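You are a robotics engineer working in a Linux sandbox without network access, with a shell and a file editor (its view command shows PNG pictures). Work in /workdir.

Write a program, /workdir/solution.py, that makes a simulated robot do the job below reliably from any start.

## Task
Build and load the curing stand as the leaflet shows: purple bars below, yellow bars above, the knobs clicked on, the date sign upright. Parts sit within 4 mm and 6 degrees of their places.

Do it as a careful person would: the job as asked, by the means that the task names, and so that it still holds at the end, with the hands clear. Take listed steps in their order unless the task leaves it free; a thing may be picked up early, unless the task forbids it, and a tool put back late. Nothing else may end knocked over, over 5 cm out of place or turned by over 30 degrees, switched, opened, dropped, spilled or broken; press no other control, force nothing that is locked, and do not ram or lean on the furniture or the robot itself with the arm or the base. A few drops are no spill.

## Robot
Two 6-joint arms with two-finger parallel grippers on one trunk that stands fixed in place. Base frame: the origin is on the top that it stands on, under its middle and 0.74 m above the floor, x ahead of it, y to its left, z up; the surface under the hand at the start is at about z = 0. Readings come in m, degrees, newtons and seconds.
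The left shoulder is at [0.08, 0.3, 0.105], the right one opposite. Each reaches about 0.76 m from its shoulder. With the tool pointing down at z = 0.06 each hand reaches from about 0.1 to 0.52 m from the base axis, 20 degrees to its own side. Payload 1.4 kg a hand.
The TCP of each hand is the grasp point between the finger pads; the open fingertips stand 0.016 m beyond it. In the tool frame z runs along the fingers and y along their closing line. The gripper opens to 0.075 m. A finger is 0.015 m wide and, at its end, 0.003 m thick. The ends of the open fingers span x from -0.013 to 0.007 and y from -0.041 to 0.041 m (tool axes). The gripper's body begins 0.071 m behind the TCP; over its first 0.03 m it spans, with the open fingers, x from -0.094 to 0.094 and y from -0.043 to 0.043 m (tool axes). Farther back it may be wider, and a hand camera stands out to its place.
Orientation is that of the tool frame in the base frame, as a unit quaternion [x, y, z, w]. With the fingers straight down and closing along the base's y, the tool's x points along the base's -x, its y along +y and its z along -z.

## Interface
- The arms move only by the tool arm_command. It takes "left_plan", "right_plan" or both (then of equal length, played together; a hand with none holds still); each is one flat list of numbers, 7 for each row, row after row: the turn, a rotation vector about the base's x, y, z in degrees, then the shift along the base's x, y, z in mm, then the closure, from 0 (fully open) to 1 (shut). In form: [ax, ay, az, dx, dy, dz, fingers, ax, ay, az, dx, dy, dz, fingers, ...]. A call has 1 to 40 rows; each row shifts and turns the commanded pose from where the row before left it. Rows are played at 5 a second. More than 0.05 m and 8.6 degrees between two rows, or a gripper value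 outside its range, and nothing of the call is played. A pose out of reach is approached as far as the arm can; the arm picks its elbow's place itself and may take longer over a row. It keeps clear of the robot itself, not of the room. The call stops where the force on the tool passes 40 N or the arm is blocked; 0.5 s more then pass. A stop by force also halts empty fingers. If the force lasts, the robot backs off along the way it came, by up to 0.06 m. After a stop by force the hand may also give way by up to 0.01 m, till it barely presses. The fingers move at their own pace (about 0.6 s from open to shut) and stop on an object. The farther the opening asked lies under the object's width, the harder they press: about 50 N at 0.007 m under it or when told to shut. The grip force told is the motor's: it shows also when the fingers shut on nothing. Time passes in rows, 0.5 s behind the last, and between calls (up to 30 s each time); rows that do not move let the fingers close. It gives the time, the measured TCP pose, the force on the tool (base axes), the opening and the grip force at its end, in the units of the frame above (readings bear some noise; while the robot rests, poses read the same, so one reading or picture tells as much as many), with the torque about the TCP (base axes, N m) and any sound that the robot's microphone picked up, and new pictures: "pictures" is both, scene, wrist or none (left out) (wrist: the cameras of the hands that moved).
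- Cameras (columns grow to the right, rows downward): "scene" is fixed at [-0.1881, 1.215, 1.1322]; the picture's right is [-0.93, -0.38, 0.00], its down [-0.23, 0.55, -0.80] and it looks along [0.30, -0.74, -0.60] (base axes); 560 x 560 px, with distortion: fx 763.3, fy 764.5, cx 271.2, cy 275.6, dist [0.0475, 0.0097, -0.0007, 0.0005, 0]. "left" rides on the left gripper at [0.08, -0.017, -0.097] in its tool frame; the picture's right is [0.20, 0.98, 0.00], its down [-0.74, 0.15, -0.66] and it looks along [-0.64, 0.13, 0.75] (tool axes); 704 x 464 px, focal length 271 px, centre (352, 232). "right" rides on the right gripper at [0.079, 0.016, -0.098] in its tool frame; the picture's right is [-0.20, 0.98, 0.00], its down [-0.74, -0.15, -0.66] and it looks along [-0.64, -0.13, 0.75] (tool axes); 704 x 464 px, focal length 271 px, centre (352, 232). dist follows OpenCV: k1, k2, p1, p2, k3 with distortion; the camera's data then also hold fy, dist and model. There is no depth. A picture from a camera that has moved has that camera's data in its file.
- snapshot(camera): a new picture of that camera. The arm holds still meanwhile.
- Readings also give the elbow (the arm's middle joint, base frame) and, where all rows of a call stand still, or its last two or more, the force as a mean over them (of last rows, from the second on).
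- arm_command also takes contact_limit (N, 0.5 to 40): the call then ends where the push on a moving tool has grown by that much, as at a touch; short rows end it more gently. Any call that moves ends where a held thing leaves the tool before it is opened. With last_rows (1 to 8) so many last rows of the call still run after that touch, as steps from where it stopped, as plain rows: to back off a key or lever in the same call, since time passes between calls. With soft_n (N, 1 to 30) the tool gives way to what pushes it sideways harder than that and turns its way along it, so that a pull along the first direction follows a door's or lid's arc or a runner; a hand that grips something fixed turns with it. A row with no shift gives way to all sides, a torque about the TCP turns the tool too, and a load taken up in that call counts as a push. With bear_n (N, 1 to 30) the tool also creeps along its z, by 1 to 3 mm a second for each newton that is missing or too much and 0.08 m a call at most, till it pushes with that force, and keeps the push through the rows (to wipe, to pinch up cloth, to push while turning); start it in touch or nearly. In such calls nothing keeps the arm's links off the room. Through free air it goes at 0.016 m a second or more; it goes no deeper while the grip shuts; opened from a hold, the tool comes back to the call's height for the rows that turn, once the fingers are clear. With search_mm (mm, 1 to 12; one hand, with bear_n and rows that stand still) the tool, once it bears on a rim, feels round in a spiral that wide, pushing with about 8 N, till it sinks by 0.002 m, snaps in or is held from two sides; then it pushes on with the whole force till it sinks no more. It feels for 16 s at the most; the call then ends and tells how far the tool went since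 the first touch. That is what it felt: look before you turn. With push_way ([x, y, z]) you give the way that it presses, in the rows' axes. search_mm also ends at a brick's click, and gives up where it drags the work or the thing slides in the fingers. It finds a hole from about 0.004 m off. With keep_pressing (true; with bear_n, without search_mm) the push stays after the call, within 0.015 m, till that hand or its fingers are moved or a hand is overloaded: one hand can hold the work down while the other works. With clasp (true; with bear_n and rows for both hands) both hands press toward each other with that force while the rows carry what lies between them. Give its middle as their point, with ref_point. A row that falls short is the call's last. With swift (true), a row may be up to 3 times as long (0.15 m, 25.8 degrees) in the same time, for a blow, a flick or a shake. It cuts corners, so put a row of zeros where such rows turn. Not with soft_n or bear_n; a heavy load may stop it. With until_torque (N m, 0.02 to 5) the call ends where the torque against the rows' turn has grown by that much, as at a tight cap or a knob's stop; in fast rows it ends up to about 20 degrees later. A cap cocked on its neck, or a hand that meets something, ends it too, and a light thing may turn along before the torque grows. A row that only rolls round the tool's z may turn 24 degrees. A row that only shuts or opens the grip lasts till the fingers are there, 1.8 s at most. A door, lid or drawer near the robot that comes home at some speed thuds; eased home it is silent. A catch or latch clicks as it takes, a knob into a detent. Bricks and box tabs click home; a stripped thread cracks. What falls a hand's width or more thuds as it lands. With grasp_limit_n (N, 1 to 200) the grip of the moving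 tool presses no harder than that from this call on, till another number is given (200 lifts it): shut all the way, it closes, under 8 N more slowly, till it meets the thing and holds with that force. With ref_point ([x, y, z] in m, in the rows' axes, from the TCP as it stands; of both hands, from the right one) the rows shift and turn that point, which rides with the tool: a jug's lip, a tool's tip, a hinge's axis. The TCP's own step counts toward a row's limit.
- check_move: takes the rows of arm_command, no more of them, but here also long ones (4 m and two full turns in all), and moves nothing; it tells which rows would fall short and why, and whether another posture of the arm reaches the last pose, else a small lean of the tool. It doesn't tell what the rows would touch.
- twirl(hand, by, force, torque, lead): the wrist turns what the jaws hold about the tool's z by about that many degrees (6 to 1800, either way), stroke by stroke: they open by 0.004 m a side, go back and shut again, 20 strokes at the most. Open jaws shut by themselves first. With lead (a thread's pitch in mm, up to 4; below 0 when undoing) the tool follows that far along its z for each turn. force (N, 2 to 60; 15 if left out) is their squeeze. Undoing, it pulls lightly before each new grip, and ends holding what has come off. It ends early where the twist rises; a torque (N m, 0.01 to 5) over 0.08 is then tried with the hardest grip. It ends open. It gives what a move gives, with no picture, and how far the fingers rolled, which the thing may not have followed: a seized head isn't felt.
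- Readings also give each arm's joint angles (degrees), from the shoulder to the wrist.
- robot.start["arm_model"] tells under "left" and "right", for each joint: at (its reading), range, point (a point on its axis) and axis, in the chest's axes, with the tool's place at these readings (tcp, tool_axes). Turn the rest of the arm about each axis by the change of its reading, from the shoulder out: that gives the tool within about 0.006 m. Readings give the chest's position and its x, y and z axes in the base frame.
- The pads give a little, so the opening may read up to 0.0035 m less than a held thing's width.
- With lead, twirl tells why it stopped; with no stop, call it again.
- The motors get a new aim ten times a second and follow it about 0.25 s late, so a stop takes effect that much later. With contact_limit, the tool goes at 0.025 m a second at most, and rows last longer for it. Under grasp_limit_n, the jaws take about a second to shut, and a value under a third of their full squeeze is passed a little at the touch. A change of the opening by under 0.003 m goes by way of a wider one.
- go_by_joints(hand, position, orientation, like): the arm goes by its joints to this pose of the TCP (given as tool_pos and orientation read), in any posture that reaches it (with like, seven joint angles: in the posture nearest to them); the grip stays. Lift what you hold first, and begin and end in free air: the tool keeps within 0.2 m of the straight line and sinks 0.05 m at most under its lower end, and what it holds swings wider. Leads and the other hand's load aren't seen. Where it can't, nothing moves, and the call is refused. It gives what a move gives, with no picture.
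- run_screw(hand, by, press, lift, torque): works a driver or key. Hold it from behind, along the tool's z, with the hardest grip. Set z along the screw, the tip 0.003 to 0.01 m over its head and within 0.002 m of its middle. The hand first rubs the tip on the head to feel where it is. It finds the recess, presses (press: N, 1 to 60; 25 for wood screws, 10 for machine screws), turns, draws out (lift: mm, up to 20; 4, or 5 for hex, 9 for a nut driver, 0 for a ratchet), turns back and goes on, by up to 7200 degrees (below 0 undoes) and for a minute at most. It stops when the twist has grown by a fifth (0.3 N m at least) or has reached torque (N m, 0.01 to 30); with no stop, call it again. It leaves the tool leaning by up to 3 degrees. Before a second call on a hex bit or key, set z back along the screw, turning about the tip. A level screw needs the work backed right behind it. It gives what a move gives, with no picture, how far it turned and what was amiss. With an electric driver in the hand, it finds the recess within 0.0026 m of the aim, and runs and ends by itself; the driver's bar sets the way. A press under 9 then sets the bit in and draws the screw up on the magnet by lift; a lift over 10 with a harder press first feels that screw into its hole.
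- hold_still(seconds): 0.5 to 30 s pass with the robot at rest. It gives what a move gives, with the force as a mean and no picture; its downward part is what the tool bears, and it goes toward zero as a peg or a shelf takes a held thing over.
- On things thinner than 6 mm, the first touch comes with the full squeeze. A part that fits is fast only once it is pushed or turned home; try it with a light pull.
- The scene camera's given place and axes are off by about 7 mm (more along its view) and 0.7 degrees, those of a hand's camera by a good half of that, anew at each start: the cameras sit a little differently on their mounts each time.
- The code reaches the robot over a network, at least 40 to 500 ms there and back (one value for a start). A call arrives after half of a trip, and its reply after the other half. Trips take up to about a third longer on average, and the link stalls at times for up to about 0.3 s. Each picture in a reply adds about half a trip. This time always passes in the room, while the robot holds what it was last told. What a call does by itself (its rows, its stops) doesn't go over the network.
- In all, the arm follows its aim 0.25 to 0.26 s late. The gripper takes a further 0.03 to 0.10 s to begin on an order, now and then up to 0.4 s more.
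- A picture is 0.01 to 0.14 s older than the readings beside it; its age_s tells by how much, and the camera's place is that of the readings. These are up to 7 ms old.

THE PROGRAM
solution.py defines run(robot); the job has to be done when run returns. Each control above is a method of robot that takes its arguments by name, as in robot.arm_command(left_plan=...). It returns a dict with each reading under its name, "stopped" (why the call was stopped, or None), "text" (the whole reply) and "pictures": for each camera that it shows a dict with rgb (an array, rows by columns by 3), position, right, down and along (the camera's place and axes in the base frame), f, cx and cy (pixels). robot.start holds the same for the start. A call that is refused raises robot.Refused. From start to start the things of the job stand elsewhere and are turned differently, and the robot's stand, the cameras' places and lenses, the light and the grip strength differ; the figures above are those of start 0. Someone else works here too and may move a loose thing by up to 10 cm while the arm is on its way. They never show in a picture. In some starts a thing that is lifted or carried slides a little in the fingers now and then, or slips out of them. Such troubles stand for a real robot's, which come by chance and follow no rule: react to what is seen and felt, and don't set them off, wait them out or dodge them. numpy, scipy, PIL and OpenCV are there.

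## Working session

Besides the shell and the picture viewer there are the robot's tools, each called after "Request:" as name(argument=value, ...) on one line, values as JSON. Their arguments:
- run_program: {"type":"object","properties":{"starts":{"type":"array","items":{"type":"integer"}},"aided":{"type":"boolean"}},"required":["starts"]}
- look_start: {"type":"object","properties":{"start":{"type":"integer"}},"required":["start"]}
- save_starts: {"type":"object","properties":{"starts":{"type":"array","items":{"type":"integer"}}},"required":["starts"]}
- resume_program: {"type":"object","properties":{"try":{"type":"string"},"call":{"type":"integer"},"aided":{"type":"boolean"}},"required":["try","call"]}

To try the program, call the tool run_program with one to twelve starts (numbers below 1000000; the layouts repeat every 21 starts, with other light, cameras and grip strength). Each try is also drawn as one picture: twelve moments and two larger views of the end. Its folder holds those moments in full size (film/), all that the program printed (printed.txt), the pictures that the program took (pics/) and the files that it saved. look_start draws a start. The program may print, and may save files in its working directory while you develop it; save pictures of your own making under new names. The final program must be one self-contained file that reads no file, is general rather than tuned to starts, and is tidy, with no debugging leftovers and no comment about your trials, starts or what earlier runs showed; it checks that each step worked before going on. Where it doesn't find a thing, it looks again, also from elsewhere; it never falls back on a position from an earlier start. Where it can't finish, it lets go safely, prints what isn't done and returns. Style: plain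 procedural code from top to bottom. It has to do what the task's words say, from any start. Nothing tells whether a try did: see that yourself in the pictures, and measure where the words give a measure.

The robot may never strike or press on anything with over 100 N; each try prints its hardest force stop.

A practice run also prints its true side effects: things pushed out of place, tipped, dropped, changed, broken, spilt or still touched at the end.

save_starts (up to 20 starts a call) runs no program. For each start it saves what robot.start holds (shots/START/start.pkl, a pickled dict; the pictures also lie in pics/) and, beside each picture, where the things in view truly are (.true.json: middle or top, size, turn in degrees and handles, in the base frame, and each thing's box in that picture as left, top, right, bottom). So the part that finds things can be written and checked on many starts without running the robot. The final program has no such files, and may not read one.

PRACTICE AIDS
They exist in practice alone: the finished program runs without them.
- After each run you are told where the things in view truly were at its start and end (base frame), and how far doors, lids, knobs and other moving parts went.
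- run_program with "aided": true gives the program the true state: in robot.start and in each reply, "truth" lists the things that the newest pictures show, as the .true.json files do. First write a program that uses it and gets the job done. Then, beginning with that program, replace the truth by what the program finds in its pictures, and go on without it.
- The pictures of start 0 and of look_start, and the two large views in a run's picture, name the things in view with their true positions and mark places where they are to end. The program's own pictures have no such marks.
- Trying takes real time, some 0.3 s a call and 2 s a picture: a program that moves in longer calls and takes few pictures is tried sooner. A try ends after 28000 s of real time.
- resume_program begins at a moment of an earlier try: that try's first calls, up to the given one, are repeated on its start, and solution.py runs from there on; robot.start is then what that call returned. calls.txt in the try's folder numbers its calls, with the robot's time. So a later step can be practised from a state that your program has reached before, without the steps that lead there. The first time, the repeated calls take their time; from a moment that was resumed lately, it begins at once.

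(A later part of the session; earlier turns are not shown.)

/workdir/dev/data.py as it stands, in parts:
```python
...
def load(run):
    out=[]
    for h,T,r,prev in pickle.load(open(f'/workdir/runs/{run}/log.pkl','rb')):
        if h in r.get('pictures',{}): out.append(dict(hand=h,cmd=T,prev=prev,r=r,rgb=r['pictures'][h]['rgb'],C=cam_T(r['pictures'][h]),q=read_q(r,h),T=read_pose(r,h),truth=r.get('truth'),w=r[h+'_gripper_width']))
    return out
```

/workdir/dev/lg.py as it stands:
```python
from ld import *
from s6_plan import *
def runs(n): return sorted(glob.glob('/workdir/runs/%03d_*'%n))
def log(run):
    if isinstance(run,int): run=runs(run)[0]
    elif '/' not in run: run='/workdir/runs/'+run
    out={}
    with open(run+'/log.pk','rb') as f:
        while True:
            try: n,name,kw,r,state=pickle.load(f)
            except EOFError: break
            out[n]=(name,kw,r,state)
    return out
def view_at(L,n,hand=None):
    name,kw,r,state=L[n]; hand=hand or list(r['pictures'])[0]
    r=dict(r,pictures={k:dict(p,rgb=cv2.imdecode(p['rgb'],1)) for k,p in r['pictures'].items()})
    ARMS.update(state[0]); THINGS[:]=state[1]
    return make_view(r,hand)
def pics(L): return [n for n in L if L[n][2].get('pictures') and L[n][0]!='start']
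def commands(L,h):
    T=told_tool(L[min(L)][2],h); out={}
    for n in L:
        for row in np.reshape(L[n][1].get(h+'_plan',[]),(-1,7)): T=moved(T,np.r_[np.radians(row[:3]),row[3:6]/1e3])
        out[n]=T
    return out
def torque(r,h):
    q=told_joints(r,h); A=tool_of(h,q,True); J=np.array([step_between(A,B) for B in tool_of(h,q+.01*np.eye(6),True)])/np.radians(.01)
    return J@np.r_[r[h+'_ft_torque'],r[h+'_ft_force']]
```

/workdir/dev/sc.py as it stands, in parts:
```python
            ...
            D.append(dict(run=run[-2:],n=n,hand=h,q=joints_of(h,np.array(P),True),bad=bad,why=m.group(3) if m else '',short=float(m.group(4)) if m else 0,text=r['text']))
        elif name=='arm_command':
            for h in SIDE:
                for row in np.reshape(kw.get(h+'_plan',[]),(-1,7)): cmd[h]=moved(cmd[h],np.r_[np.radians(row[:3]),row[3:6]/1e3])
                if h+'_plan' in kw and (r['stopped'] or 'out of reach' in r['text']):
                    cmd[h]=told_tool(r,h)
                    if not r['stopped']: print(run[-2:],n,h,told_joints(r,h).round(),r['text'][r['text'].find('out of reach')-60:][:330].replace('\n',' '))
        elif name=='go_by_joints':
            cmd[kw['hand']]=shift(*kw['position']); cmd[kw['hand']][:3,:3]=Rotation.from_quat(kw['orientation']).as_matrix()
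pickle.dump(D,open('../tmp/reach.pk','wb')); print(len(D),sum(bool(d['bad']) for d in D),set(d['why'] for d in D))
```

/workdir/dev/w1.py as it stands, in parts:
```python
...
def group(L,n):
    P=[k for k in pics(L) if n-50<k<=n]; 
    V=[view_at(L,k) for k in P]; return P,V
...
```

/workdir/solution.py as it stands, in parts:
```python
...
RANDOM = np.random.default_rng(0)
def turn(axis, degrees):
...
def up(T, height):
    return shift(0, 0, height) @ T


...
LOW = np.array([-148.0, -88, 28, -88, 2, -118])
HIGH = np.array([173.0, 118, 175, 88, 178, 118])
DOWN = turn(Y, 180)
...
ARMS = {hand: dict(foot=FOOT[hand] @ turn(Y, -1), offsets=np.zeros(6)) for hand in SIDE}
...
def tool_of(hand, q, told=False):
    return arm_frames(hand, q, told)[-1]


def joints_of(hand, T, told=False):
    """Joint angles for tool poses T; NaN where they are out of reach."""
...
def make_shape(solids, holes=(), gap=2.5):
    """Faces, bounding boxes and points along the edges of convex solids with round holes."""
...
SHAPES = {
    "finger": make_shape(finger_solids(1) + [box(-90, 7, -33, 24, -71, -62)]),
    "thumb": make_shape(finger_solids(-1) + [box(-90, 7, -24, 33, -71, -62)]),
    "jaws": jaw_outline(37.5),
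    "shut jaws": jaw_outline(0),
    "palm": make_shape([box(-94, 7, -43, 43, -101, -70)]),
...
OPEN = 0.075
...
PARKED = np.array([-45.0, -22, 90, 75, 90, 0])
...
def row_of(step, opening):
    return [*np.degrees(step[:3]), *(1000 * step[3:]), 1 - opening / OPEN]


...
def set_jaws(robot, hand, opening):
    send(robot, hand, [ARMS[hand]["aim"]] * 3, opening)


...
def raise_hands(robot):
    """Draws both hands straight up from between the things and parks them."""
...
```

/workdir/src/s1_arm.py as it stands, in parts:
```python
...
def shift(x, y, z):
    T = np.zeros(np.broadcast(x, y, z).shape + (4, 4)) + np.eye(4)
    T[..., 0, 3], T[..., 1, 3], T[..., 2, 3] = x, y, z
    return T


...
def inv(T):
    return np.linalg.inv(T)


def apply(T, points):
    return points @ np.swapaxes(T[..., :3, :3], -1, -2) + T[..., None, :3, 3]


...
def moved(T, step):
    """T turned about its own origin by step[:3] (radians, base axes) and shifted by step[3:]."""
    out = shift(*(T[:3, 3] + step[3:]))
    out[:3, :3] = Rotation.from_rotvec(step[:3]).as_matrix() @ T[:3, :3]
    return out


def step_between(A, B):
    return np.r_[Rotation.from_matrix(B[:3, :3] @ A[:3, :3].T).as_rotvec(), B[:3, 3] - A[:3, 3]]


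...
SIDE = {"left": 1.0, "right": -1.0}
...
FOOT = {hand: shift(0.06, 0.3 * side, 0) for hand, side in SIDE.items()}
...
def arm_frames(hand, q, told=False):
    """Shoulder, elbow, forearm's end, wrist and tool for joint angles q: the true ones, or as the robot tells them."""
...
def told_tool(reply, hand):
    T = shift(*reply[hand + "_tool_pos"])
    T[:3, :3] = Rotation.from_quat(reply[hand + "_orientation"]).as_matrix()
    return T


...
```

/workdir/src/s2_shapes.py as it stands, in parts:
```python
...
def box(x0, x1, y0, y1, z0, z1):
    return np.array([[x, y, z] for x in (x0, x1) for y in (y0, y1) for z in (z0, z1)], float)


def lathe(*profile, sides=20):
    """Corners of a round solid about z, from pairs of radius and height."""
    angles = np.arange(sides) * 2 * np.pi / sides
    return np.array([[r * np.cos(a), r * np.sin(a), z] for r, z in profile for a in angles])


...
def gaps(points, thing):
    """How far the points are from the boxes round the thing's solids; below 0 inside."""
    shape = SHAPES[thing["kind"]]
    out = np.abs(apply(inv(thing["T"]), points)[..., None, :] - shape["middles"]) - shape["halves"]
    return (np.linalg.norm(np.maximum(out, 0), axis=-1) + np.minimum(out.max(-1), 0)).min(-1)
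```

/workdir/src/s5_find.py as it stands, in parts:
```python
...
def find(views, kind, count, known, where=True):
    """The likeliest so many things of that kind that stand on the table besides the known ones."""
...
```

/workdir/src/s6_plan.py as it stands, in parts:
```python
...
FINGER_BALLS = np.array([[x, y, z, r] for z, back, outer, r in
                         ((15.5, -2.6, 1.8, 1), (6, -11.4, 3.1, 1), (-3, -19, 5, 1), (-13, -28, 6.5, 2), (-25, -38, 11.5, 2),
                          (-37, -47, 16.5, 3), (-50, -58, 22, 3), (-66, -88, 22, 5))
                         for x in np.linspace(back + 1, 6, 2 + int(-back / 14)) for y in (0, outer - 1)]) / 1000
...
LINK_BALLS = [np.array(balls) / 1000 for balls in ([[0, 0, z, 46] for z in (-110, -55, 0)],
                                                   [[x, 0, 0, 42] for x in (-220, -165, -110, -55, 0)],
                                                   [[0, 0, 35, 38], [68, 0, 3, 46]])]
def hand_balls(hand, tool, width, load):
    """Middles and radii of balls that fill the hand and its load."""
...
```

View /workdir/tmp/m.png

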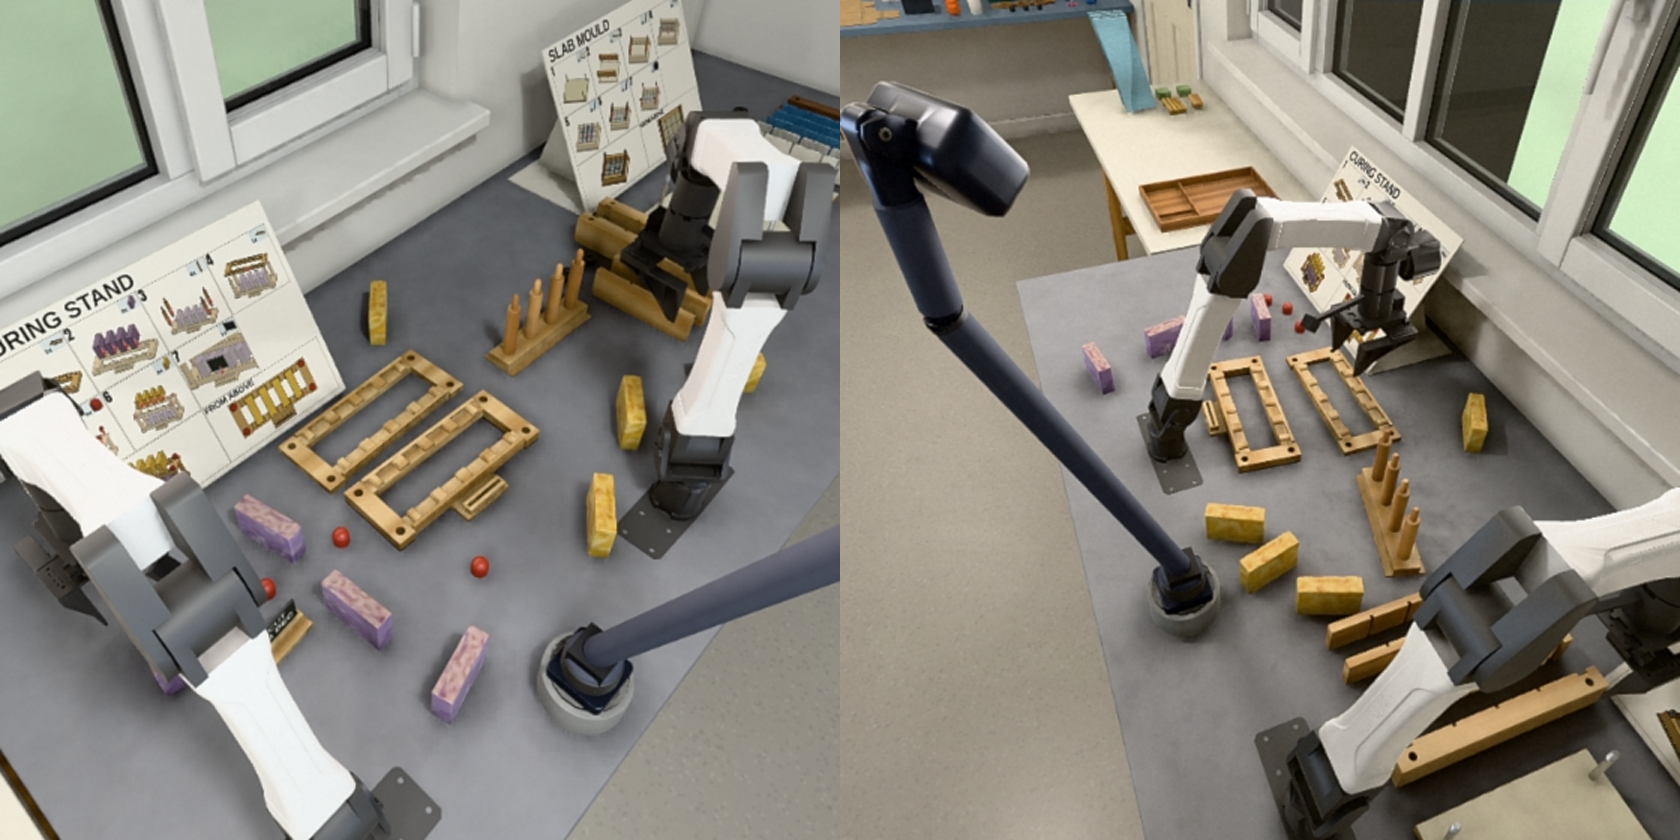

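```bash
cd /workdir/dev; export OMP_NUM_THREADS=1 OPENBLAS_NUM_THREADS=1; cat > sc3.py <<'E'
from lg import *
import re
np.set_printoptions(precision=0,suppress=True,linewidth=220)
D=pickle.load(open('../tmp/reach.pk','rb'))
S=pickle.load(open('../runs/014_start44/self.pk','rb'))
R=[]  # hand,q,short(mm; 0 ok; -1 unknown>0)
for d in D:
    for k in (9,10,11):
        if d['bad'] and 'body' not in d['why']: continue
        bad=(k+1) in d['bad']
        R.append((d['hand'],d['q'][k],(d['short']*1e3 if d['bad'][0]==k+1 else -1) if bad else 0,d['run']))
for h,q,t in S:
    m=re.search(r'row ([\d, ]+) \(row (\d+): (.*?); short by ([\d.]+) m and ([\d.]+)',t)
    if not m: R.append((h,q,0,'p'))
    elif 'body' in m.group(3): R.append((h,q,float(m.group(4))*1e3 if m.group(2)=='4' else -1,'p'))
print(len(R),sum(r[2]!=0 for r in R))
pickle.dump(R,open('../tmp/self_all.pk','wb'))
def feats(h,q,w=0.05):
    F=arm_frames(h,q,True); p,r=hand_balls(h,F[-1],w,None)
    e=apply(inv(F[1]),p); e[:,Z]-=np.clip(e[:,Z],-0.264,0); up_=(np.linalg.norm(e,axis=1)-r).min()
    out=[up_]
    for hh in (h,'left' if h=='right' else 'right'):
        l=apply(inv(FOOT[hh]),p)
        for half,z in (((0.036,0.1),0.067),((0.036,0.1),0.02)):
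            o=np.abs(l-[0,0,z/2])-[*half,z/2]; out.append((np.linalg.norm(np.maximum(o,0),axis=1)+np.minimum(o.max(1),0)-r).min())
    out.append((gaps(p,dict(kind='pedestal',T=FOOT[h]))-r).min()); out.append((gaps(p,dict(kind='trunk',T=np.eye(4)))-r).min())
    return np.array(out)*1e3
Fe=np.array([feats(r[0],r[1]) for r in R]); s=np.array([r[2] for r in R]); src=np.array([r[3] for r in R])
print('upper, box67, box20, otherbox67, otherbox20, pedestal, trunk')
for i in np.nonzero((s>0))[0]:
    if src[i]!='p' or Fe[i,0]>45: print(src[i],R[i][0][0],R[i][1],'short %.0f'%s[i],Fe[i])
ok=s==0
print('ok percentiles'); print(np.percentile(Fe[ok],[0,1,2,5,10],axis=0))
E
python sc3.py
```

```text
1645 238
upper, box67, box20, otherbox67, otherbox20, pedestal, trunk
43 r [ 49. -38. 148.  65.  60. -78.] short 12 [ 47.  -9.  10. 322. 336.  16. 121.]
43 r [ 38. -36. 148.  70.  59. -90.] short 16 [ 39.  -7.   8. 339. 353.  -1. 141.]
43 r [-19. -44. 152.  49. 106.  26.] short 15 [ 42.  18.  60. 440. 446.  -2. 211.]
43 r [  27.  -33.  147.   75.   60. -103.] short 19 [ 38.  -1.  12. 357. 370.   0. 161.]
43 r [  28.  -31.  150.   72.   45. -105.] short 11 [ 47. -10.  15. 347. 352.   6. 124.]
43 r [ 50. -43. 150.  59.  63. -60.] short 4 [ 51.  -5.  16. 325. 339.  22. 124.]
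43 l [ 86.  16. 115.  -6.  87.  -1.] short 12 [278. 222. 226.  -2.  35. 280.   5.]
43 l [ 89.  18. 118. -19.  98.   6.] short 5 [279. 251. 252.  -9.  38. 302.   4.]
43 r [ 76. -26. 142.  66.  89. -52.] short 14 [ 53.  -7.  12. 296. 306.  25.  86.]
43 r [ 60. -35. 146.  66.  75. -68.] short 15 [ 44.  -7.   9. 316. 328.  11. 113.]
43 r [ 68. -33. 145.  62.  76. -59.] short 11 [ 54.  -7.  10. 299. 312.  28.  93.]
43 r [ 82. -22. 140.  64.  89. -47.] short 9 [ 67.  -4.  12. 278. 289.  28.  65.]
43 r [ 69. -30. 144.  68.  89. -59.] short 15 [ 44.  -8.  16. 313. 323.   8. 106.]
43 r [ 82. -17. 141.  69.  99. -46.] short 15 [ 52. -10.  20. 299. 305.  22.  85.]
43 r [ -5.  -1. 150.  68.  58.  36.] short 15 [ 46.  -7.  17. 366. 366.  -1. 141.]
43 r [ 41. -36. 147.  71.  89.  92.] short 17 [ 37.  -9.  11. 303. 319.  -1.  84.]
43 r [ 20. -32. 150.  69.  75.  70.] short 15 [ 38.  -9.  12. 334. 352.  -1. 118.]
43 r [ 51. -35. 147.  71.  89. 103.] short 14 [ 39. -11.  12. 287. 304.   0.  63.]
43 r [ -3. -14. 148.  69.  67.  44.] short 12 [ 42.  -1.  15. 384. 385.   0. 162.]
43 r [-11.   3. 146.  70.  61.  31.] short 11 [ 44.   0.  18. 384. 385.   6. 162.]
43 r [ 50. -36. 146.  69.  74. -78.] short 15 [ 39.  -3.  13. 334. 345.   1. 133.]
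43 r [ 30. -36. 147.  71.  89.  81.] short 14 [ 37.  -3.  12. 319. 335.  -2. 102.]
43 r [ 10. -28. 148.  70.  76.  61.] short 13 [ 38.  -1.  13. 350. 367.  -2. 139.]
43 r [ 53. -33. 145.  75. 103. 104.] short 16 [ 39.  -5.  11. 293. 306.   1.  67.]
43 r [ 30. -34. 151.  68.  74.  81.] short 18 [ 38. -12.  15. 318. 336.  -2.  96.]
43 r [ 73. -24. 141.  65.  89. -40.] short 15 [ 60.  -6.  12. 296. 306.  18.  89.]
43 r [ 67. -33. 145.  59.  78. -46.] short 3 [ 56.   0.  13. 299. 312.  17.  96.]
43 r [ 81.  -9. 136.  69.  96. -32.] short 13 [ 58.  -4.  14. 276. 285.  21.  66.]
43 r [ 78. -14. 139.  69.  97. -35.] short 18 [ 55.  -8.  15. 297. 305.  22.  88.]
43 r [ 86. -26. 142.  65.  89. -58.] short 17 [ 58.  -8.  12. 290. 301.  32.  61.]
43 r [ 93. -17. 141.  68. 100. -50.] short 18 [ 58. -10.  15. 292. 298.  30.  64.]
43 r [ 81.  -4. 131.  70.  95. -22.] short 5 [ 47.  -1.  19. 264. 274.  22.  48.]
43 r [ 86.   6. 130.  74. 101. -25.] short 12 [ 57.  -5.  17. 254. 268.  42.  41.]
43 r [ 81.   8. 128.  75.  99. -21.] short 12 [ 51.  -4.  18. 248. 268.  43.  43.]
43 r [102. -17. 141.  68. 100. -51.] short 23 [ 60.  -8.  14. 292. 299.  35.  58.]
43 l [ 91.  19. 117. -18. 108.  13.] short 11 [280. 260. 261.  -9.  38. 305.  13.]
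43 l [ 87.  21. 106.   4.  94.   6.] short 11 [283. 238. 243. -12.  29. 296.   9.]
53 l [-54. -36. 146.  69.  81.  28.] short 12 [ 29.  10.  28. 447. 460.  -4. 233.]
53 l [-63. -26. 144.  71.  75.  17.] short 4 [ 37.  11.  31. 473. 487.   1. 256.]
53 l [-65. -37. 147.  68.  74.  17.] short 12 [ 34.  10.  34. 456. 469.   4. 237.]
p l [-13.   6. 145.  80.  48.  53.] short 14 [ 53.  25.  53. 366. 370.  19. 158.]
p l [-85. -54. 160.  48.  90. -77.] short 25 [ 66.  -7.  21. 563. 574.  20. 324.]
p l [ 41.  -9. 138.  76.  54. -81.] short 16 [ 65.  -5.  26. 306. 317.  28. 125.]
p l [-48.  10. 150.  71.  50.  57.] short 17 [ 57.   7.  24. 434. 437.   1. 224.]
p l [ 76. -16. 157.  -2.  51. -61.] short 63 [144.  85.  89. 177. 177. 111. -18.]
p l [ 23. -24. 162.  39.  45.  86.] short 11 [ 67.   4.  17. 290. 291.  31.  75.]
p l [ 78. -15. 146.  14.  73. -27.] short 32 [120.  26.  41. 189. 197.  81.   1.]
p l [-90. -21. 153.  28.  39. -31.] short 28 [ 61. -41.   6. 558. 559.  16. 312.]
p l [-98. -53. 156.  59.  64.  50.] short 37 [ 47.  -4.  32. 527. 538.   7. 311.]
p l [-88. -59. 139.  72.  83.  32.] short 6 [ 47.  23.  70. 479. 493.   3. 269.]
p l [ 83.   1. 127.  16.  44. -43.] short 45 [225. 138. 144. 110. 120. 195. -18.]
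p l [-96. -15. 159.  60.  45.  65.] short 60 [ 54. -29.   9. 540. 542.   0. 299.]
p l [ 24. -32. 164.  46.  36.  68.] short 22 [ 51.  -8.  18. 289. 294.  14.  67.]
p l [ 39.  13. 138.  73.  40.   0.] short 4 [ 47.   3.  35. 287. 292.  47.  77.]
p l [-87. -27. 143.  66. 100.  63.] short 42 [ 51. -13.   9. 572. 577.  28. 330.]
p l [ 55. -23. 149.  73.  39.  12.] short 12 [ 56.  12.  53. 310. 322.  20.  86.]
p l [-80. -12. 133.  85.  69.  12.] short 11 [ 51.  28.  68. 540. 544.   9. 304.]
p l [-46. -54. 150.  62.  83. -79.] short 16 [ 52.  14.  38. 520. 528.  11. 301.]
p l [-91.  -2. 137.  72. 108.  69.] short 61 [ 63. -20.   4. 570. 570.  28. 323.]
p l [ 79.  24.  94.  84.  48. -33.] short 20 [109. 134. 172. 130. 152. 138. -16.]
p r [-28.  -3. 148.  58. 116. -52.] short 28 [ 74. -10.  -1. 541. 542.  27. 313.]
p r [-34. -37. 144.  64.  75. -67.] short 8 [ 55.  43.  65. 505. 515.  19. 300.]
p r [-61. -25. 151.  77.  41.  14.] short 38 [ 45.  37.  62. 454. 459.   8. 241.]
p r [ 28. -14. 142.  70.  66. -59.] short 34 [ 49.  -5.  11. 359. 369.   8. 152.]
p r [-38.  -6. 163.  51. 137. -36.] short 90 [ 47. -39. -15. 530. 534.   8. 299.]
p r [-25. -40. 165.  26. 137. -29.] short 24 [ 53.   3.  36. 524. 533.   8. 306.]
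p r [-34.  10. 145.  69. 125. -74.] short 14 [ 63.  -9.  29. 543. 545.   4. 303.]
p r [ -22.  -42.  151.   63.   69. -111.] short 17 [ 56.  45.  69. 468. 475.  30. 245.]
p r [  25.  -39.  150.   74.   46. -114.] short 35 [ 47.  -4.  19. 351. 353.   4. 131.]
p r [-59. -27. 156.  53.  58.  70.] short 22 [ 69.   8.  23. 508. 510.  22. 284.]
p r [-49.  -5. 155.  52. 135. -67.] short 43 [ 83. -20.  -4. 572. 572.  30. 328.]
p r [ -65.  -38.  144.   79.   49. -113.] short 17 [ 51.  33.  70. 511. 523.   9. 298.]
p r [-14. -13. 165.  41.  37.  48.] short 8 [ 52.  12.  29. 357. 358.  18. 141.]
p r [-84.  -7. 150.  69.  62.  63.] short 31 [ 48. -22.  22. 522. 523.   1. 298.]
p r [ 17.  17. 137.  78.  96. -56.] short 16 [ 51.   3.  22. 416. 418.  -3. 195.]
p r [-39. -51. 169.  11. 103. -16.] short 39 [ 71. -25. -15. 544. 546.   4. 302.]
p r [-90. -41. 144.  77.  57.  65.] short 14 [ 50.  46.  93. 541. 551.   6. 321.]
p r [ -6. -20. 132.  86.  82. -73.] short 21 [ 47.  27.  64. 454. 467.  16. 252.]
ok percentiles
[[ 24. -21.  -9.  -7.  21.  -8.  -6.]
 [ 41.  -1.  16.  35.  49.   1.  15.]
 [ 46.   5.  21.  69.  91.   6.  31.]
 [ 54.  18.  43. 110. 131.  15.  61.]
 [ 65.  41.  66. 159. 185.  27. 112.]]
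```

```bash
cd /workdir/dev; export OMP_NUM_THREADS=1 OPENBLAS_NUM_THREADS=1; cat > sc4.py <<'E'
from lg import *
from scipy.optimize import minimize
np.set_printoptions(precision=0,suppress=True,linewidth=220)
R=pickle.load(open('../tmp/self_all.pk','rb'))
s=np.array([r[2] for r in R]); bad=s!=0
nf=2*len(FINGER_BALLS); grp=np.r_[np.zeros(nf),np.ones(20),np.full(3,2),np.full(5,3),np.full(10,4)].astype(int)
def hull_d(p,corners):
    eq=ConvexHull(corners).equations; return (p@eq[:,:3].T+eq[:,3]).max(-1)
P=[];
for h,q,_,_ in R:
    F=arm_frames(h,q,True); p,r=hand_balls(h,F[-1],0.05,None)
    p=np.concatenate([p]+[apply(f,b[:,:3]) for f,b in zip(F[1:],LINK_BALLS)]); r=np.r_[r,np.vstack(LINK_BALLS)[:,3]]
    e=apply(inv(F[1]),p); e[:,Z]-=np.clip(e[:,Z],-0.264,0); up_=np.linalg.norm(e,axis=1)-r; up_[grp==4]=1
    sh=np.linalg.norm(p-F[0][:3,3],axis=1)-r; sh[grp==4]=1
    P.append((p,up_,sh))
p=np.array([x[0] for x in P]); up_=np.array([x[1] for x in P]); sh=np.array([x[2] for x in P])
loc=p*[1,0,1]+np.abs(p*[0,1,0])-[0.06,0.3,0]
def boxd(l,hx,hy,z):
    o=np.abs(l-[0,0,z/2])-[hx,hy,z/2]; return np.linalg.norm(np.maximum(o,0),axis=-1)+np.minimum(o.max(-1),0)
trunk=gaps(p.reshape(-1,3),dict(kind='trunk',T=np.eye(4))).reshape(p.shape[:2])-r
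G=lambda d: np.stack([d[:,grp==g].min(1) for g in range(5)],1)*1e3
for name,base in (('hull67',hull_d(loc,np.vstack([box(-.036,.036,-.1,.1,0,.02),lathe((.034,.067))]))),('box67',boxd(loc,.036,.1,.067)),('box53',boxd(loc,.036,.1,.053)),('box40',boxd(loc,.036,.1,.04)),('box20',boxd(loc,.036,.1,.02))):
    Fe=np.stack([G(base-r),G(up_),G(sh),G(trunk)],1)
    x0=np.array([[15]*5,[42]*5,[50]*5,[10]*5],float)
    def pen(x): return (x.reshape(4,5)-Fe).reshape(len(Fe),-1).max(1)
    def loss(x): z=pen(x)*np.where(bad,1,-1); return np.minimum(np.logaddexp(0,-z/2),6).sum()+((x-x0.ravel())**2).sum()/800
    x=minimize(loss,x0.ravel(),method='Powell').x; x=minimize(loss,x,method='Powell').x
    z=pen(x); print(name,'loss %.1f'%loss(x),'missed',(bad&(z<0)).sum(),'false',(~bad&(z>0)).sum()); print(x.reshape(4,5))
    which=(x.reshape(4,5)-Fe).reshape(len(Fe),-1).argmax(1); print(np.bincount(which[bad],minlength=20).reshape(4,5))
    if name=='hull67':
        for i in np.nonzero(bad&(z<-2))[0]: print(' missed',R[i][3],R[i][0][0],R[i][1],s[i],'%.0f'%z[i],Fe[i].min(1))
        for i in np.nonzero(~bad&(z>4))[0]: print(' false',R[i][3],R[i][0][0],R[i][1],s[i],'%.0f'%z[i],divmod(which[i],5))
E
python sc4.py
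```

```text
hull67 loss 149.4 missed 27 false 32
[[13.  3. 15.  3. 15.]
 [42. 42. 42. 24. 42.]
 [51. 50. 46. 42. 50.]
 [ 0.  9. 10. -2.  4.]]
[[81  0  0  4  0]
 [ 0  0  0 14  0]
 [82 13  3 33  0]
 [ 3  1  0  2  2]]
 missed 43 l [ 86.  16. 115.  -6.  87.  -1.] 12.0 -7 [ 30. 278. 306.   5.]
 missed 43 l [ 89.  18. 118. -19.  98.   6.] 5.0 -4 [ 17. 279. 331.   4.]
 missed 43 r [ 81.  -4. 131.  70.  95. -22.] 5.0 -3 [16. 47. 83. 42.]
 missed 43 l [ 87.  21. 106.   4.  94.   6.] 11.0 -4 [ 18. 283. 320.   9.]
 missed p l [-13.   6. 145.  80.  48.  53.] 14.0 -2 [ 27.  53.  53. 158.]
 missed p l [-85. -54. 160.  48.  90. -77.] 25.0 -7 [21. 66. 66. 44.]
 missed p l [ 41.  -9. 138.  76.  54. -81.] 16.0 -10 [ 23.  65.  65. 125.]
 missed p l [ 39.  13. 138.  73.  40.   0.] 4.0 -18 [32. 47. 83. 77.]
 missed p l [ 55. -23. 149.  73.  39.  12.] 12.0 -5 [50. 56. 56. 86.]
 missed p r [-69.  -0. 130.  74. 105. -15.] 20.0 -11 [ 24.  40.  88. 253.]
 missed p r [-34. -37. 144.  64.  75. -67.] 8.0 -5 [ 52.  55.  55. 156.]
 missed p r [-25. -40. 165.  26. 137. -29.] 24.0 -11 [ 21.  53.  53. 169.]
 missed p r [ -22.  -42.  151.   63.   69. -111.] 17.0 -5 [ 50.  56.  56. 172.]
 missed p r [-14. -13. 165.  41.  37.  48.] 8.0 -6 [ 23.  52.  52. 141.]
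 false 43 r [ 88. -13. 138.  68.  98. -41.] 0.0 7 (np.int64(0), np.int64(0))
 false 43 r [ 89. -14. 139.  70. 100. -40.] 0.0 8 (np.int64(0), np.int64(0))
 false 43 r [ 87. -12. 138.  68.  98. -41.] 0.0 6 (np.int64(0), np.int64(0))
 false 43 r [ 89. -14. 139.  70. 100. -40.] 0.0 8 (np.int64(0), np.int64(0))
 false 48 r [ 44. -34. 145.  65.  76. -63.] 0.0 5 (np.int64(2), np.int64(0))
 false 53 l [-56. -35. 145.  67.  80.  27.] 0.0 12 (np.int64(2), np.int64(0))
 false 53 l [-67. -36. 145.  67.  72.  16.] 0.0 7 (np.int64(2), np.int64(0))
 false p l [ 27.  17. 143.  77. 124.  58.] 0.0 7 (np.int64(0), np.int64(0))
 false p l [-54.  30. 132.  76.  76. -33.] 0.0 22 (np.int64(0), np.int64(0))
box67 loss 133.1 missed 28 false 31
[[ -3.  10.  15. -22.  15.]
 [ 42.  42.  42.  26.  42.]
 [ 51.  50.  46.  42.  50.]
 [  0.   9.  10. -11.   7.]]
[[67 16  0  2  0]
 [ 0  0  0 19  0]
 [82  9  3 34  0]
 [ 3  1  0  0  2]]
box53 loss 128.3 missed 21 false 29
[[  1.  11.  15. -10.  15.]
 [ 42.  42.  42.  26.  42.]
 [ 51.  50.  46.  42.  50.]
 [  0.   9.  10. -11.   0.]]
[[68 10  0  3  0]
 [ 0  0  0 19  0]
 [84 12  4 33  0]
 [ 3  1  0  0  1]]
box40 loss 141.9 missed 27 false 31
[[ 5. 15. 15.  1. 15.]
 [42. 42. 42. 24. 42.]
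 [51. 50. 46. 42. 50.]
 [ 0.  9. 10. -0.  0.]]
[[61  8  0  2  0]
 [ 0  0  0 15  0]
 [93 12  4 35  0]
 [ 3  1  0  3  1]]
box20 loss 170.2 missed 28 false 32
[[17.  8. 15.  9. 15.]
 [42. 42. 42. 24. 42.]
 [53. 50. 46. 42. 50.]
 [ 0.  9. 10. -2. 11.]]
[[ 57   0   0   2   0]
 [  0   0   0  15   0]
 [103  10   4  35   0]
 [  3   1   0   2   6]]
```

```bash
cd /workdir/dev; export OMP_NUM_THREADS=1 OPENBLAS_NUM_THREADS=1; cat > sc5.py <<'E'
from lg import *
np.set_printoptions(precision=1,suppress=True,linewidth=220)
for run in runs(16)+runs(15):
    L=log(run); cmd={h:told_tool(L[0][2],h) for h in SIDE}; watch=None
    for n in L:
        name,kw,r,state=L[n]
        if name=='arm_command':
            for h in SIDE:
                if h+'_plan' not in kw: continue
                for row in np.reshape(kw[h+'_plan'],(-1,7)): cmd[h]=moved(cmd[h],np.r_[np.radians(row[:3]),row[3:6]/1e3])
                if r['stopped']: watch=None; cmd[h]=told_tool(r,h)
                elif 'out of reach' in r['text']:
                    i=r['text'].find('out of reach'); print(run[-11:],n,h,len(kw[h+'_plan'])//7,'rows; read-cmd',step_between(cmd[h],told_tool(r,h))[3:]*1e3,r['text'][max(0,i-60):i+260].replace('\n',' ')); watch=h
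                elif watch==h: print('     next',n,'read - ideal cmd',step_between(cmd[h],told_tool(r,h))[3:]*1e3, np.degrees(step_between(cmd[h],told_tool(r,h))[:3]))
        elif name=='go_by_joints':
            watch=None; cmd[kw['hand']]=shift(*kw['position']); cmd[kw['hand']][:3,:3]=Rotation.from_quat(kw['orientation']).as_matrix()
        if run.split('/')[-1].startswith('015') and n>0 and False: break
E
python sc5.py | cut -c1-420 | head -70
```

```text
016_start43 593 right 8 rows; read-cmd [-5.3  3.1 23.2] .8, -39.8] right_elbow: [0.0588, -0.349, 0.3599] right hand out of reach, approached as far as the arm can: row 6 (row 6: the arm would meet the robot's body; short by 0.007 m and 0.0 degrees) right joints allow a turn about the tool's z of: [0.0, -40.0] chest position: [-0.0, 0.0001, 0.105] chest axes: [[1.0, 0.0, 0.0
     next 594 read - ideal cmd [-5.4  1.5 18.2] [ 0.2  0.1 -0.1]
     next 595 read - ideal cmd [-7.3  3.7 20.6] [-0.3 -0.8  0. ]
     next 596 read - ideal cmd [-7.3  2.1 19.1] [-0.8  0.6  0.1]
016_start43 648 right 7 rows; read-cmd [-1.5  1.7 21.1] 4.9, -29.6] right_elbow: [0.059, -0.3079, 0.368] right hand out of reach, approached as far as the arm can: row 4 (row 4: the arm would meet the robot's body; short by 0.003 m and 0.0 degrees) right joints allow a turn about the tool's z of: [160.0, -80.0] chest position: [-0.0, 0.0001, 0.105] chest axes: [[1.0, 0.0, 0
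     next 649 read - ideal cmd [-2.4 -0.1 16.3] [-0.5  0.4  0.3]
     next 650 read - ideal cmd [-3.3  2.3 15.5] [0.8 0.5 0.4]
     next 651 read - ideal cmd [-2.4  0.5 15.8] [0.3 0.7 0.4]
016_start43 699 right 7 rows; read-cmd [ 0.3  1.  23.6] .6, -41.0] right_elbow: [0.058, -0.3501, 0.3599] right hand out of reach, approached as far as the arm can: row 4 (row 4: the arm would meet the robot's body; short by 0.006 m and 0.0 degrees) right joints allow a turn about the tool's z of: [0.0, -40.0] chest position: [-0.0, 0.0001, 0.105] chest axes: [[1.0, 0.0, 0.0
     next 700 read - ideal cmd [ 0.8 -2.4 19.3] [ 0.1 -0.2 -0. ]
     next 701 read - ideal cmd [ 0.9  0.4 20.7] [-0.1 -0.2 -0.4]
     next 702 read - ideal cmd [ 3.5 -0.5 18.3] [-0.   0.5  0.4]
     next 703 read - ideal cmd [ 2.5 -0.3 19.2] [-0.3  0.3 -0. ]
016_start48 664 right 40 rows; read-cmd [ 338.7  217.9 -183.8] 5, -77.7] right_elbow: [0.3026, -0.2981, 0.2469] right hand out of reach, approached as far as the arm can: row 3 (row 3: joint 4 at its end (1 is at the shoulder); short by 0.006 m and 0.0 degrees) right joints allow a turn about the tool's z of: [0.0, -40.0] chest position: [-0.0001, -0.0001, 0.1049] chest axes: [[1.
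     next 665 read - ideal cmd [ 336.7  220.7 -186.7] [ -4.6   4.3 125.1]
     next 666 read - ideal cmd [ 336.5  219.5 -186.8] [ -4.7   4.3 124.9]
016_start49 165 left 17 rows; read-cmd [-1.6 -0.   4. ]  72.6, -12.4] left_elbow: [0.0381, 0.397, 0.3408] left hand out of reach, approached as far as the arm can: row 1 (row 1: the arm would meet the robot's body; short by 0.01 m and 1.0 degrees) right_tool_pos: [0.2272, -0.4671, 0.2798] right_orientation: [0.364, 0.876, -0.121, 0.292] right_ft_force: [-0.9, 0.9, 1.2] righ
     next 166 read - ideal cmd [-1.5  2.1 -1.3] [ 0.6  0.4 -0.3]
     next 167 read - ideal cmd [-2.4 -0.   1.8] [-0.3  0.  -0.3]
     next 168 read - ideal cmd [-0.7  0.9  1.2] [-0.1 -0.  -0.5]
016_start55 1397 left 6 rows; read-cmd [-2.9  0.1 28.1] 8, 126.0, 39.1] left_elbow: [0.06, 0.202, 0.3569] left hand out of reach, approached as far as the arm can: row 3 (row 3: the arm would meet the robot's body; short by 0.008 m and 0.0 degrees) right_tool_pos: [0.2268, -0.4664, 0.279] right_orientation: [0.359, 0.877, -0.121, 0.294] right_ft_force: [0.1, 0.0, -0.4] righ
     next 1398 read - ideal cmd [-3.9  0.1 27.7] [-0.6  1.2 -0. ]
016_start55 1399 left 35 rows; read-cmd [ -3.9   0.1 377.7] 8, 126.0, 39.1] left_elbow: [0.06, 0.202, 0.3569] left hand out of reach, approached as far as the arm can: row 1 (row 1: the arm would meet the robot's body; short by 0.01 m and 0.0 degrees) right_tool_pos: [0.2268, -0.4664, 0.279] right_orientation: [0.359, 0.877, -0.121, 0.294] right_ft_force: [0.2, -0.2, -0.8] righ
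     next 1400 read - ideal cmd [ -3.9   0.2 377.6] [-0.6  1.2 -0. ]
     next 1401 read - ideal cmd [ -4.3   0.1 377.6] [-0.6  1.2 -0.1]
     next 1402 read - ideal cmd [ -4.3   2.2 367. ] [0.7 1.2 0.1]
     next 1403 read - ideal cmd [ -2.    1.7 371.7] [-1.4  0.1  0.3]
     next 1404 read - ideal cmd [ -3.6   0.6 378.3] [-0.6 -0.5 -0. ]
015_start43 640 left 17 rows; read-cmd [ 2.4  3.2 16.5] , 86.0, -2.3] left_elbow: [0.0689, 0.211, 0.3601] left hand out of reach, approached as far as the arm can: row 1 (row 1: the arm would meet the robot's body; short by 0.005 m and 1.0 degrees) right_tool_pos: [0.2299, -0.4645, 0.2783] right_orientation: [0.362, 0.877, -0.123, 0.29] right_ft_force: [-0.8, 0.0, -0.4] rig
     next 641 read - ideal cmd [-0.8  6.5 -5.3] [ 1.3 -0.2  0.4]
015_start43 750 left 17 rows; read-cmd [ 0.3 -4.1 18.9] , 85.9, -1.9] left_elbow: [0.0689, 0.2081, 0.359] left hand out of reach, approached as far as the arm can: row 1 (row 1: the arm would meet the robot's body; short by 0.004 m and 0.0 degrees) right_tool_pos: [0.2313, -0.462, 0.2793] right_orientation: [0.365, 0.875, -0.127, 0.293] right_ft_force: [1.1, 1.2, -1.7] righ
     next 751 read - ideal cmd [-2.8  5.5 -7.6] [1.2 0.3 0.1]
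015_start43 803 left 17 rows; read-cmd [ 0.5 -3.5 18.4]  86.3, -1.8] left_elbow: [0.0689, 0.2079, 0.3589] left hand out of reach, approached as far as the arm can: row 1 (row 1: the arm would meet the robot's body; short by 0.004 m and 0.0 degrees) right_tool_pos: [0.2278, -0.4616, 0.2786] right_orientation: [0.361, 0.878, -0.123, 0.29] right_ft_force: [-0.3, 0.3, 0.3] righ
     next 804 read - ideal cmd [-3.   5.6 -7. ] [1.3 0.1 0.6]
015_start43 857 left 17 rows; read-cmd [-0.2 -3.3 18.3]  85.8, -1.3] left_elbow: [0.0689, 0.2079, 0.3589] left hand out of reach, approached as far as the arm can: row 1 (row 1: the arm would meet the robot's body; short by 0.005 m and 1.0 degrees) right_tool_pos: [0.2276, -0.4612, 0.2757] right_orientation: [0.361, 0.879, -0.124, 0.286] right_ft_force: [0.7, 0.1, -0.6] rig
     next 858 read - ideal cmd [-2.   5.3 -7.6] [1.4 0.5 0.7]
015_start43 911 left 17 rows; read-cmd [ 1.9 -5.5 18.2]  85.1, -1.6] left_elbow: [0.0699, 0.2072, 0.3579] left hand out of reach, approached as far as the arm can: row 1 (row 1: the arm would meet the robot's body; short by 0.005 m and 1.0 degrees) right_tool_pos: [0.2288, -0.4622, 0.2783] right_orientation: [0.361, 0.878, -0.122, 0.29] right_ft_force: [0.0, -0.3, -0.7] rig
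     next 912 read - ideal cmd [-0.7  4.3 -8.4] [1.3 0.5 0.3]
015_start43 962 left 17 rows; read-cmd [ -0.7 -10.8  28.1] 1, 97.2, 5.9] left_elbow: [0.065, 0.1929, 0.3541] left hand out of reach, approached as far as the arm can: row 1 (row 1: the arm would meet the robot's body; short by 0.013 m and 2.0 degrees) right_tool_pos: [0.228, -0.4624, 0.2777] right_orientation: [0.361, 0.878, -0.121, 0.29] right_ft_force: [-0.2, 0.0, -0.7] righ
     next 963 read - ideal cmd [-1.5 -0.6 -0.3] [-0.3  0.5  0.3]
015_start43 1017 left 17 rows; read-cmd [  3.2 -14.8  25.8] 2, 96.2, 5.0] left_elbow: [0.0651, 0.1923, 0.354] left hand out of reach, approached as far as the arm can: row 1 (row 1: the arm would meet the robot's body; short by 0.015 m and 2.0 degrees) right_tool_pos: [0.2286, -0.4624, 0.2761] right_orientation: [0.362, 0.879, -0.121, 0.287] right_ft_force: [-0.2, 0.4, -0.6] ri
     next 1018 read - ideal cmd [ 2.6 -6.8  7.1] [-0.1 -1.6 -0.8]
     next 1019 read - ideal cmd [ 2.7 -4.4  9.4] [ 1.5 -1.2 -0. ]
015_start45 443 left 17 rows; read-cmd [-0.  -0.6 -0.1] , 125.3, 42.2] left_elbow: [0.0989, 0.108, 0.302] left hand out of reach, approached as far as the arm can: row 7 (row 7: the arm would meet the robot's body; short by 0.008 m and 0.0 degrees) right_tool_pos: [0.2248, -0.4649, 0.2767] right_orientation: [0.36, 0.877, -0.122, 0.296] right_ft_force: [0.9, -0.2, 0.1] righ
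     next 444 read - ideal cmd [  0.3   0.1 -14.4] [ 1.   0.1 -0.2]
015_start55 453 right 31 rows; read-cmd [ 7.9  2.  12.2] .9, 45.0] right_elbow: [0.0719, -0.1222, 0.3159] right hand out of reach, approached as far as the arm can: row 28 (row 28: the arm would meet the robot's body; short by 0.004 m and 1.0 degrees) right joints allow a turn about the tool's z of: [70.0, 0.0] chest position: [-0.0002, -0.0001, 0.1051] chest axes: [[1.0, 0.
     next 454 read - ideal cmd [ 7.9  1.8 10.7] [ 2.5 -1.1 -0.8]
```

```bash
cd /workdir/dev; cat build.py; cat > m_self2.py <<'E'


def run(robot):
    import pickle
    raise_hands(robot)
    out = []
    SHAPES['plate'] = make_shape([box(-36, 36, -100, 100, 0, 55)])
    def model(hand, q):
        F = arm_frames(hand, q, True); p, r = hand_balls(hand, F[-1], 0.05, None)
        sh = (np.linalg.norm(p - F[0][:3, 3], axis=1) - r).min() - 0.05
        e = apply(inv(F[1]), p); e[:, Z] -= np.clip(e[:, Z], -0.264, 0); ua = (np.linalg.norm(e, axis=1) - r).min() - 0.04
        p = np.concatenate([p] + [apply(f, b[:, :3]) for f, b in zip(F[1:], LINK_BALLS)]); r = np.r_[r, np.vstack(LINK_BALLS)[:, 3]]
        other = 'left' if hand == 'right' else 'right'
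        return np.array([sh, ua] + [(gaps(p, th) - r).min() for th in (dict(kind='plate', T=FOOT[hand]), dict(kind='plate', T=FOOT[other]), dict(kind='trunk', T=np.eye(4)))])
    for hand in SIDE:
        for actual in (OPEN, 0):
            set_jaws(robot, hand, actual); counts = np.zeros(5)
            while counts.sum() < 250:
                x, y = RANDOM.uniform([0.0, -0.3], [0.26, 0.5]); lean = RANDOM.uniform(0, 65); az = RANDOM.uniform(0, 360)
                T = shift(x, y * SIDE[hand], RANDOM.uniform(0.005, 0.09)) @ turn(Z, az) @ turn(Y, lean) @ turn(Z, RANDOM.uniform(0, 360)) @ DOWN
                poses = np.array([up(T, z) for z in np.arange(0.096, -0.001, -0.004)])
                q = joints_of(hand, poses, True)
                if np.isnan(q).any() or (q < LOW + 3).any() or (q > HIGH - 3).any(): continue
                g = model(hand, q[-1]); k = g.argmin()
                if g[k] > 0.004 or counts[k] >= (70, 20, 90, 25, 90)[k] or model(hand, q[0]).min() < 0.008: continue
                counts[k] += 1
                raised = np.r_[q[0, 0], PARKED[1:5], q[0, 5]]
                aims = np.vstack([np.linspace(ARMS[hand]['aim'], raised, 8)[1:], np.linspace(raised, q[0], 4)[1:-1], q])
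                poses = tool_of(hand, aims, True); told = RANDOM.choice([0, 0.04, OPEN])
                rows = [row_of(step_between(A, B), told) for A, B in zip([ARMS[hand]['command'], *poses], poses)]
                try: reply = robot.check_move(**{hand + '_plan': np.ravel(rows).tolist()})
                except robot.Refused as e: print('refused', e); continue
                out.append((hand, aims, actual, told, reply['text']))
            pickle.dump(out, open('self2.pk', 'wb'))
    print(len(out))
E
python build.py m_self2.py; tail -5 ../solution.py
```

```text
import sys,glob,re
extra=[a for a in sys.argv[1:] if a.endswith('.py')]
text=''
for f in sorted(glob.glob('/workdir/src/s*.py'))+extra:
    s=re.sub(r'^from s\d\w*_\w+ import \*\n','',open(f).read(),flags=re.M)
    if 'final' in sys.argv: s=re.sub(r'^ *(dbg|checkpoint)\(.*\n','',s,flags=re.M)
    text+=s
if 'final' not in sys.argv: text+=open('/workdir/dev/hook.py').read()
open('/workdir/solution.py','w').write(text); compile(text,'s','exec'); print(text.count('\n'),'lines')
1726 lines
    try:
        if robot.start['t'] > 1: restore(robot); go_on(robot)
        else: _run(robot)
    except Exception: print(_tb.format_exc())
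    print(' ' * 2400 + 'real %.0f s, cpu %.0f s' % (_tm.time() - t0, _tm.process_time()))
```

Request:
run_program(starts=[44])

```text
start 44: the program ran to its end; ended at 164 s after 1008 calls; force stops 0; side effects: none; picture: runs/017_start44/film.png
truly, at the start (base frame, m): curing stand base middle [0.301, 0.176, 0.013], turned -87.0 degrees; slatted deck middle [0.455, 0.18, 0.009], turned -90.0 degrees; corner post middle [0.409, -0.049, 0.069], turned -95.0 degrees; corner post middle [0.404, -0.099, 0.069], turned -95.0 degrees; corner post middle [0.4, -0.149, 0.069], turned -95.0 degrees; corner post middle [0.395, -0.199, 0.069], turned -95.0 degrees; new lavender soap bar middle [0.271, 0.372, 0.03], turned -9.0 degrees; new lavender soap bar middle [0.418, 0.393, 0.03], turned -127.0 degrees; new lavender soap bar middle [0.229, 0.437, 0.03], turned 13.0 degrees; new lavender soap bar middle [0.176, 0.538, 0.03], turned -109.0 degrees; new calendula soap bar middle [0.111, 0.038, 0.03], turned -5.0 degrees; new calendula soap bar middle [0.507, -0.025, 0.03], turned -83.0 degrees; new calendula soap bar middle [0.141, -0.131, 0.03], turned -24.0 degrees; new calendula soap bar middle [0.258, -0.159, 0.03], turned 117.0 degrees; date sign middle [0.328, 0.469, 0.031], turned -73.0 degrees; post knob middle [0.446, 0.558, 0.011], turned 133.0 degrees
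truly, at the end (base frame, m): curing stand base middle [0.301, 0.176, 0.013], turned -87.0 degrees; slatted deck middle [0.455, 0.18, 0.009], turned -90.0 degrees; corner post middle [0.409, -0.049, 0.069], turned -95.0 degrees; corner post middle [0.404, -0.099, 0.069], turned -95.0 degrees; corner post middle [0.4, -0.149, 0.069], turned -95.0 degrees; corner post middle [0.395, -0.199, 0.069], turned -95.0 degrees; new lavender soap bar middle [0.271, 0.372, 0.03], turned -9.0 degrees; new lavender soap bar middle [0.418, 0.393, 0.03], turned -127.0 degrees; new lavender soap bar middle [0.229, 0.437, 0.03], turned 13.0 degrees; new lavender soap bar middle [0.176, 0.538, 0.03], turned -109.0 degrees; new calendula soap bar middle [0.111, 0.038, 0.03], turned -5.0 degrees; new calendula soap bar middle [0.507, -0.025, 0.03], turned -83.0 degrees; new calendula soap bar middle [0.141, -0.131, 0.03], turned -24.0 degrees; date sign middle [0.328, 0.469, 0.031], turned -73.0 degrees; post knob middle [0.446, 0.558, 0.011], turned 133.0 degrees; post knob middle [0.456, 0.471, 0.011], turned 86.0 degrees
1000
                                                                                                                                                                                                                                                                                                                                                                                                                                                                                                                                                                                                                                                                                                                                                                                                                                                                                                                                                                                                                                                                                                                                                                                                                                                                                                                     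                                                                                                                                                                                                                                                                                                                                                                                                                                                                                                                                                                                                                                                                                                                                                                                                                                                                                                                                                                                                                                                                                                                                                                           real 671 s, cpu 18 s
```

```bash
cd /workdir/dev; export OMP_NUM_THREADS=1 OPENBLAS_NUM_THREADS=1; cat > sc6.py <<'E'
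from lg import *
import re,collections
np.set_printoptions(precision=0,suppress=True,linewidth=220)
S=pickle.load(open('../runs/017_start44/self2.pk','rb'))
B=[]; why=collections.Counter()
for h,aims,act,told,t in S:
    m=re.search(r'row ([\d, ]+) \(row (\d+): (.*?); short by ([\d.]+) m and ([\d.]+)',t)
    why[m.group(3) if m else 'ok']+=1
    if not m: B.append((h,aims[-1],aims[-1],act,told,0)); continue
    k=int(m.group(2))-1
    if 'body' in m.group(3) and k>9: B.append((h,aims[k-1],aims[k],act,told,float(m.group(4))))
    elif 'body' in m.group(3): why['early']+=1
print(why,len(B)); pickle.dump(B,open('../tmp/self2.pk','wb'))
SHAPES['plate'] = make_shape([box(-36, 36, -100, 100, 0, 55)])
nf=2*len(FINGER_BALLS); grp=np.r_[np.zeros(nf),np.ones(20),np.full(3,2),np.full(5,3),np.full(10,4)].astype(int)
def model(hand,q,w):
    F = arm_frames(hand, q, True); p, r = hand_balls(hand, F[-1], w, None)
    sh = (np.linalg.norm(p - F[0][:3, 3], axis=1) - r) - 0.05
    e = apply(inv(F[1]), p); e[:, Z] -= np.clip(e[:, Z], -0.264, 0); ua = (np.linalg.norm(e, axis=1) - r) - 0.04
    p = np.concatenate([p] + [apply(f, b[:, :3]) for f, b in zip(F[1:], LINK_BALLS)]); r = np.r_[r, np.vstack(LINK_BALLS)[:, 3]]
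    other = 'left' if hand == 'right' else 'right'
    d=np.array([np.r_[sh,np.ones(10)], np.r_[ua,np.ones(10)]] + [(gaps(p, th) - r) for th in (dict(kind='plate', T=FOOT[hand]), dict(kind='plate', T=FOOT[other]), dict(kind='trunk', T=np.eye(4)))])
    i,j=np.unravel_index(d.argmin(),d.shape); return d[i,j]*1e3,i,grp[j],p[j]-(FOOT[hand if i!=3 else other][:3,3] if i<4 else 0)
for mode in ('act','told',0.075,0.04,0):
    g=[(model(b[0],b[2],b[3] if mode=='act' else b[4] if mode=='told' else mode)) for b in B if b[5]>0]
    v=np.array([x[0] for x in g]); key=np.array([x[1]*10+x[2] for x in g])
    print(mode,' '.join('%02d:n%d %.0f+-%.0f'%(k,(key==k).sum(),np.median(v[key==k]),v[key==k].std()) for k in np.unique(key) if (key==k).sum()>4))
print(np.percentile([b[5]*1e3 for b in B if b[5]>0],[0,10,50,90,100]))
E
python sc6.py
```

```text
Counter({"the arm would meet the robot's body": 584, 'ok': 367, 'the arm would meet the other arm': 49, 'early': 15}) 936
act 00:n97 -4+-3 01:n35 -4+-5 02:n16 -8+-6 03:n78 -12+-5 13:n86 -8+-5 20:n91 1+-4 21:n24 -0+-4 23:n30 -10+-4 30:n32 2+-4 33:n5 -9+-3 40:n59 -3+-4 43:n8 -1+-5
told 00:n83 -2+-11 01:n54 14+-11 02:n15 -7+-11 03:n74 -12+-5 13:n91 -7+-6 20:n88 4+-12 21:n21 -0+-8 23:n30 -10+-4 30:n31 4+-8 33:n5 -9+-3 40:n52 1+-8 41:n9 9+-10 43:n8 -1+-5 44:n5 13+-11
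0.075 00:n130 -5+-8 02:n12 -10+-7 03:n74 -12+-5 13:n85 -8+-5 20:n118 -1+-9 21:n6 2+-5 23:n30 -10+-4 30:n33 5+-9 33:n5 -9+-3 40:n59 -4+-4 43:n9 1+-7
0.04 00:n97 10+-9 01:n19 -2+-8 02:n15 -9+-7 03:n76 -12+-5 13:n90 -7+-6 20:n116 8+-10 21:n13 -0+-5 23:n30 -10+-4 30:n32 3+-8 33:n5 -9+-3 40:n59 3+-5 43:n8 -1+-5
0 00:n8 18+-15 01:n147 16+-11 02:n20 -4+-10 03:n78 -12+-5 13:n95 -7+-7 20:n38 11+-12 21:n39 3+-10 23:n30 -10+-4 30:n29 4+-10 33:n5 -9+-3 40:n40 12+-10 41:n20 11+-8 43:n9 1+-7 44:n7 13+-9
[3. 3. 5. 7. 7.]
```

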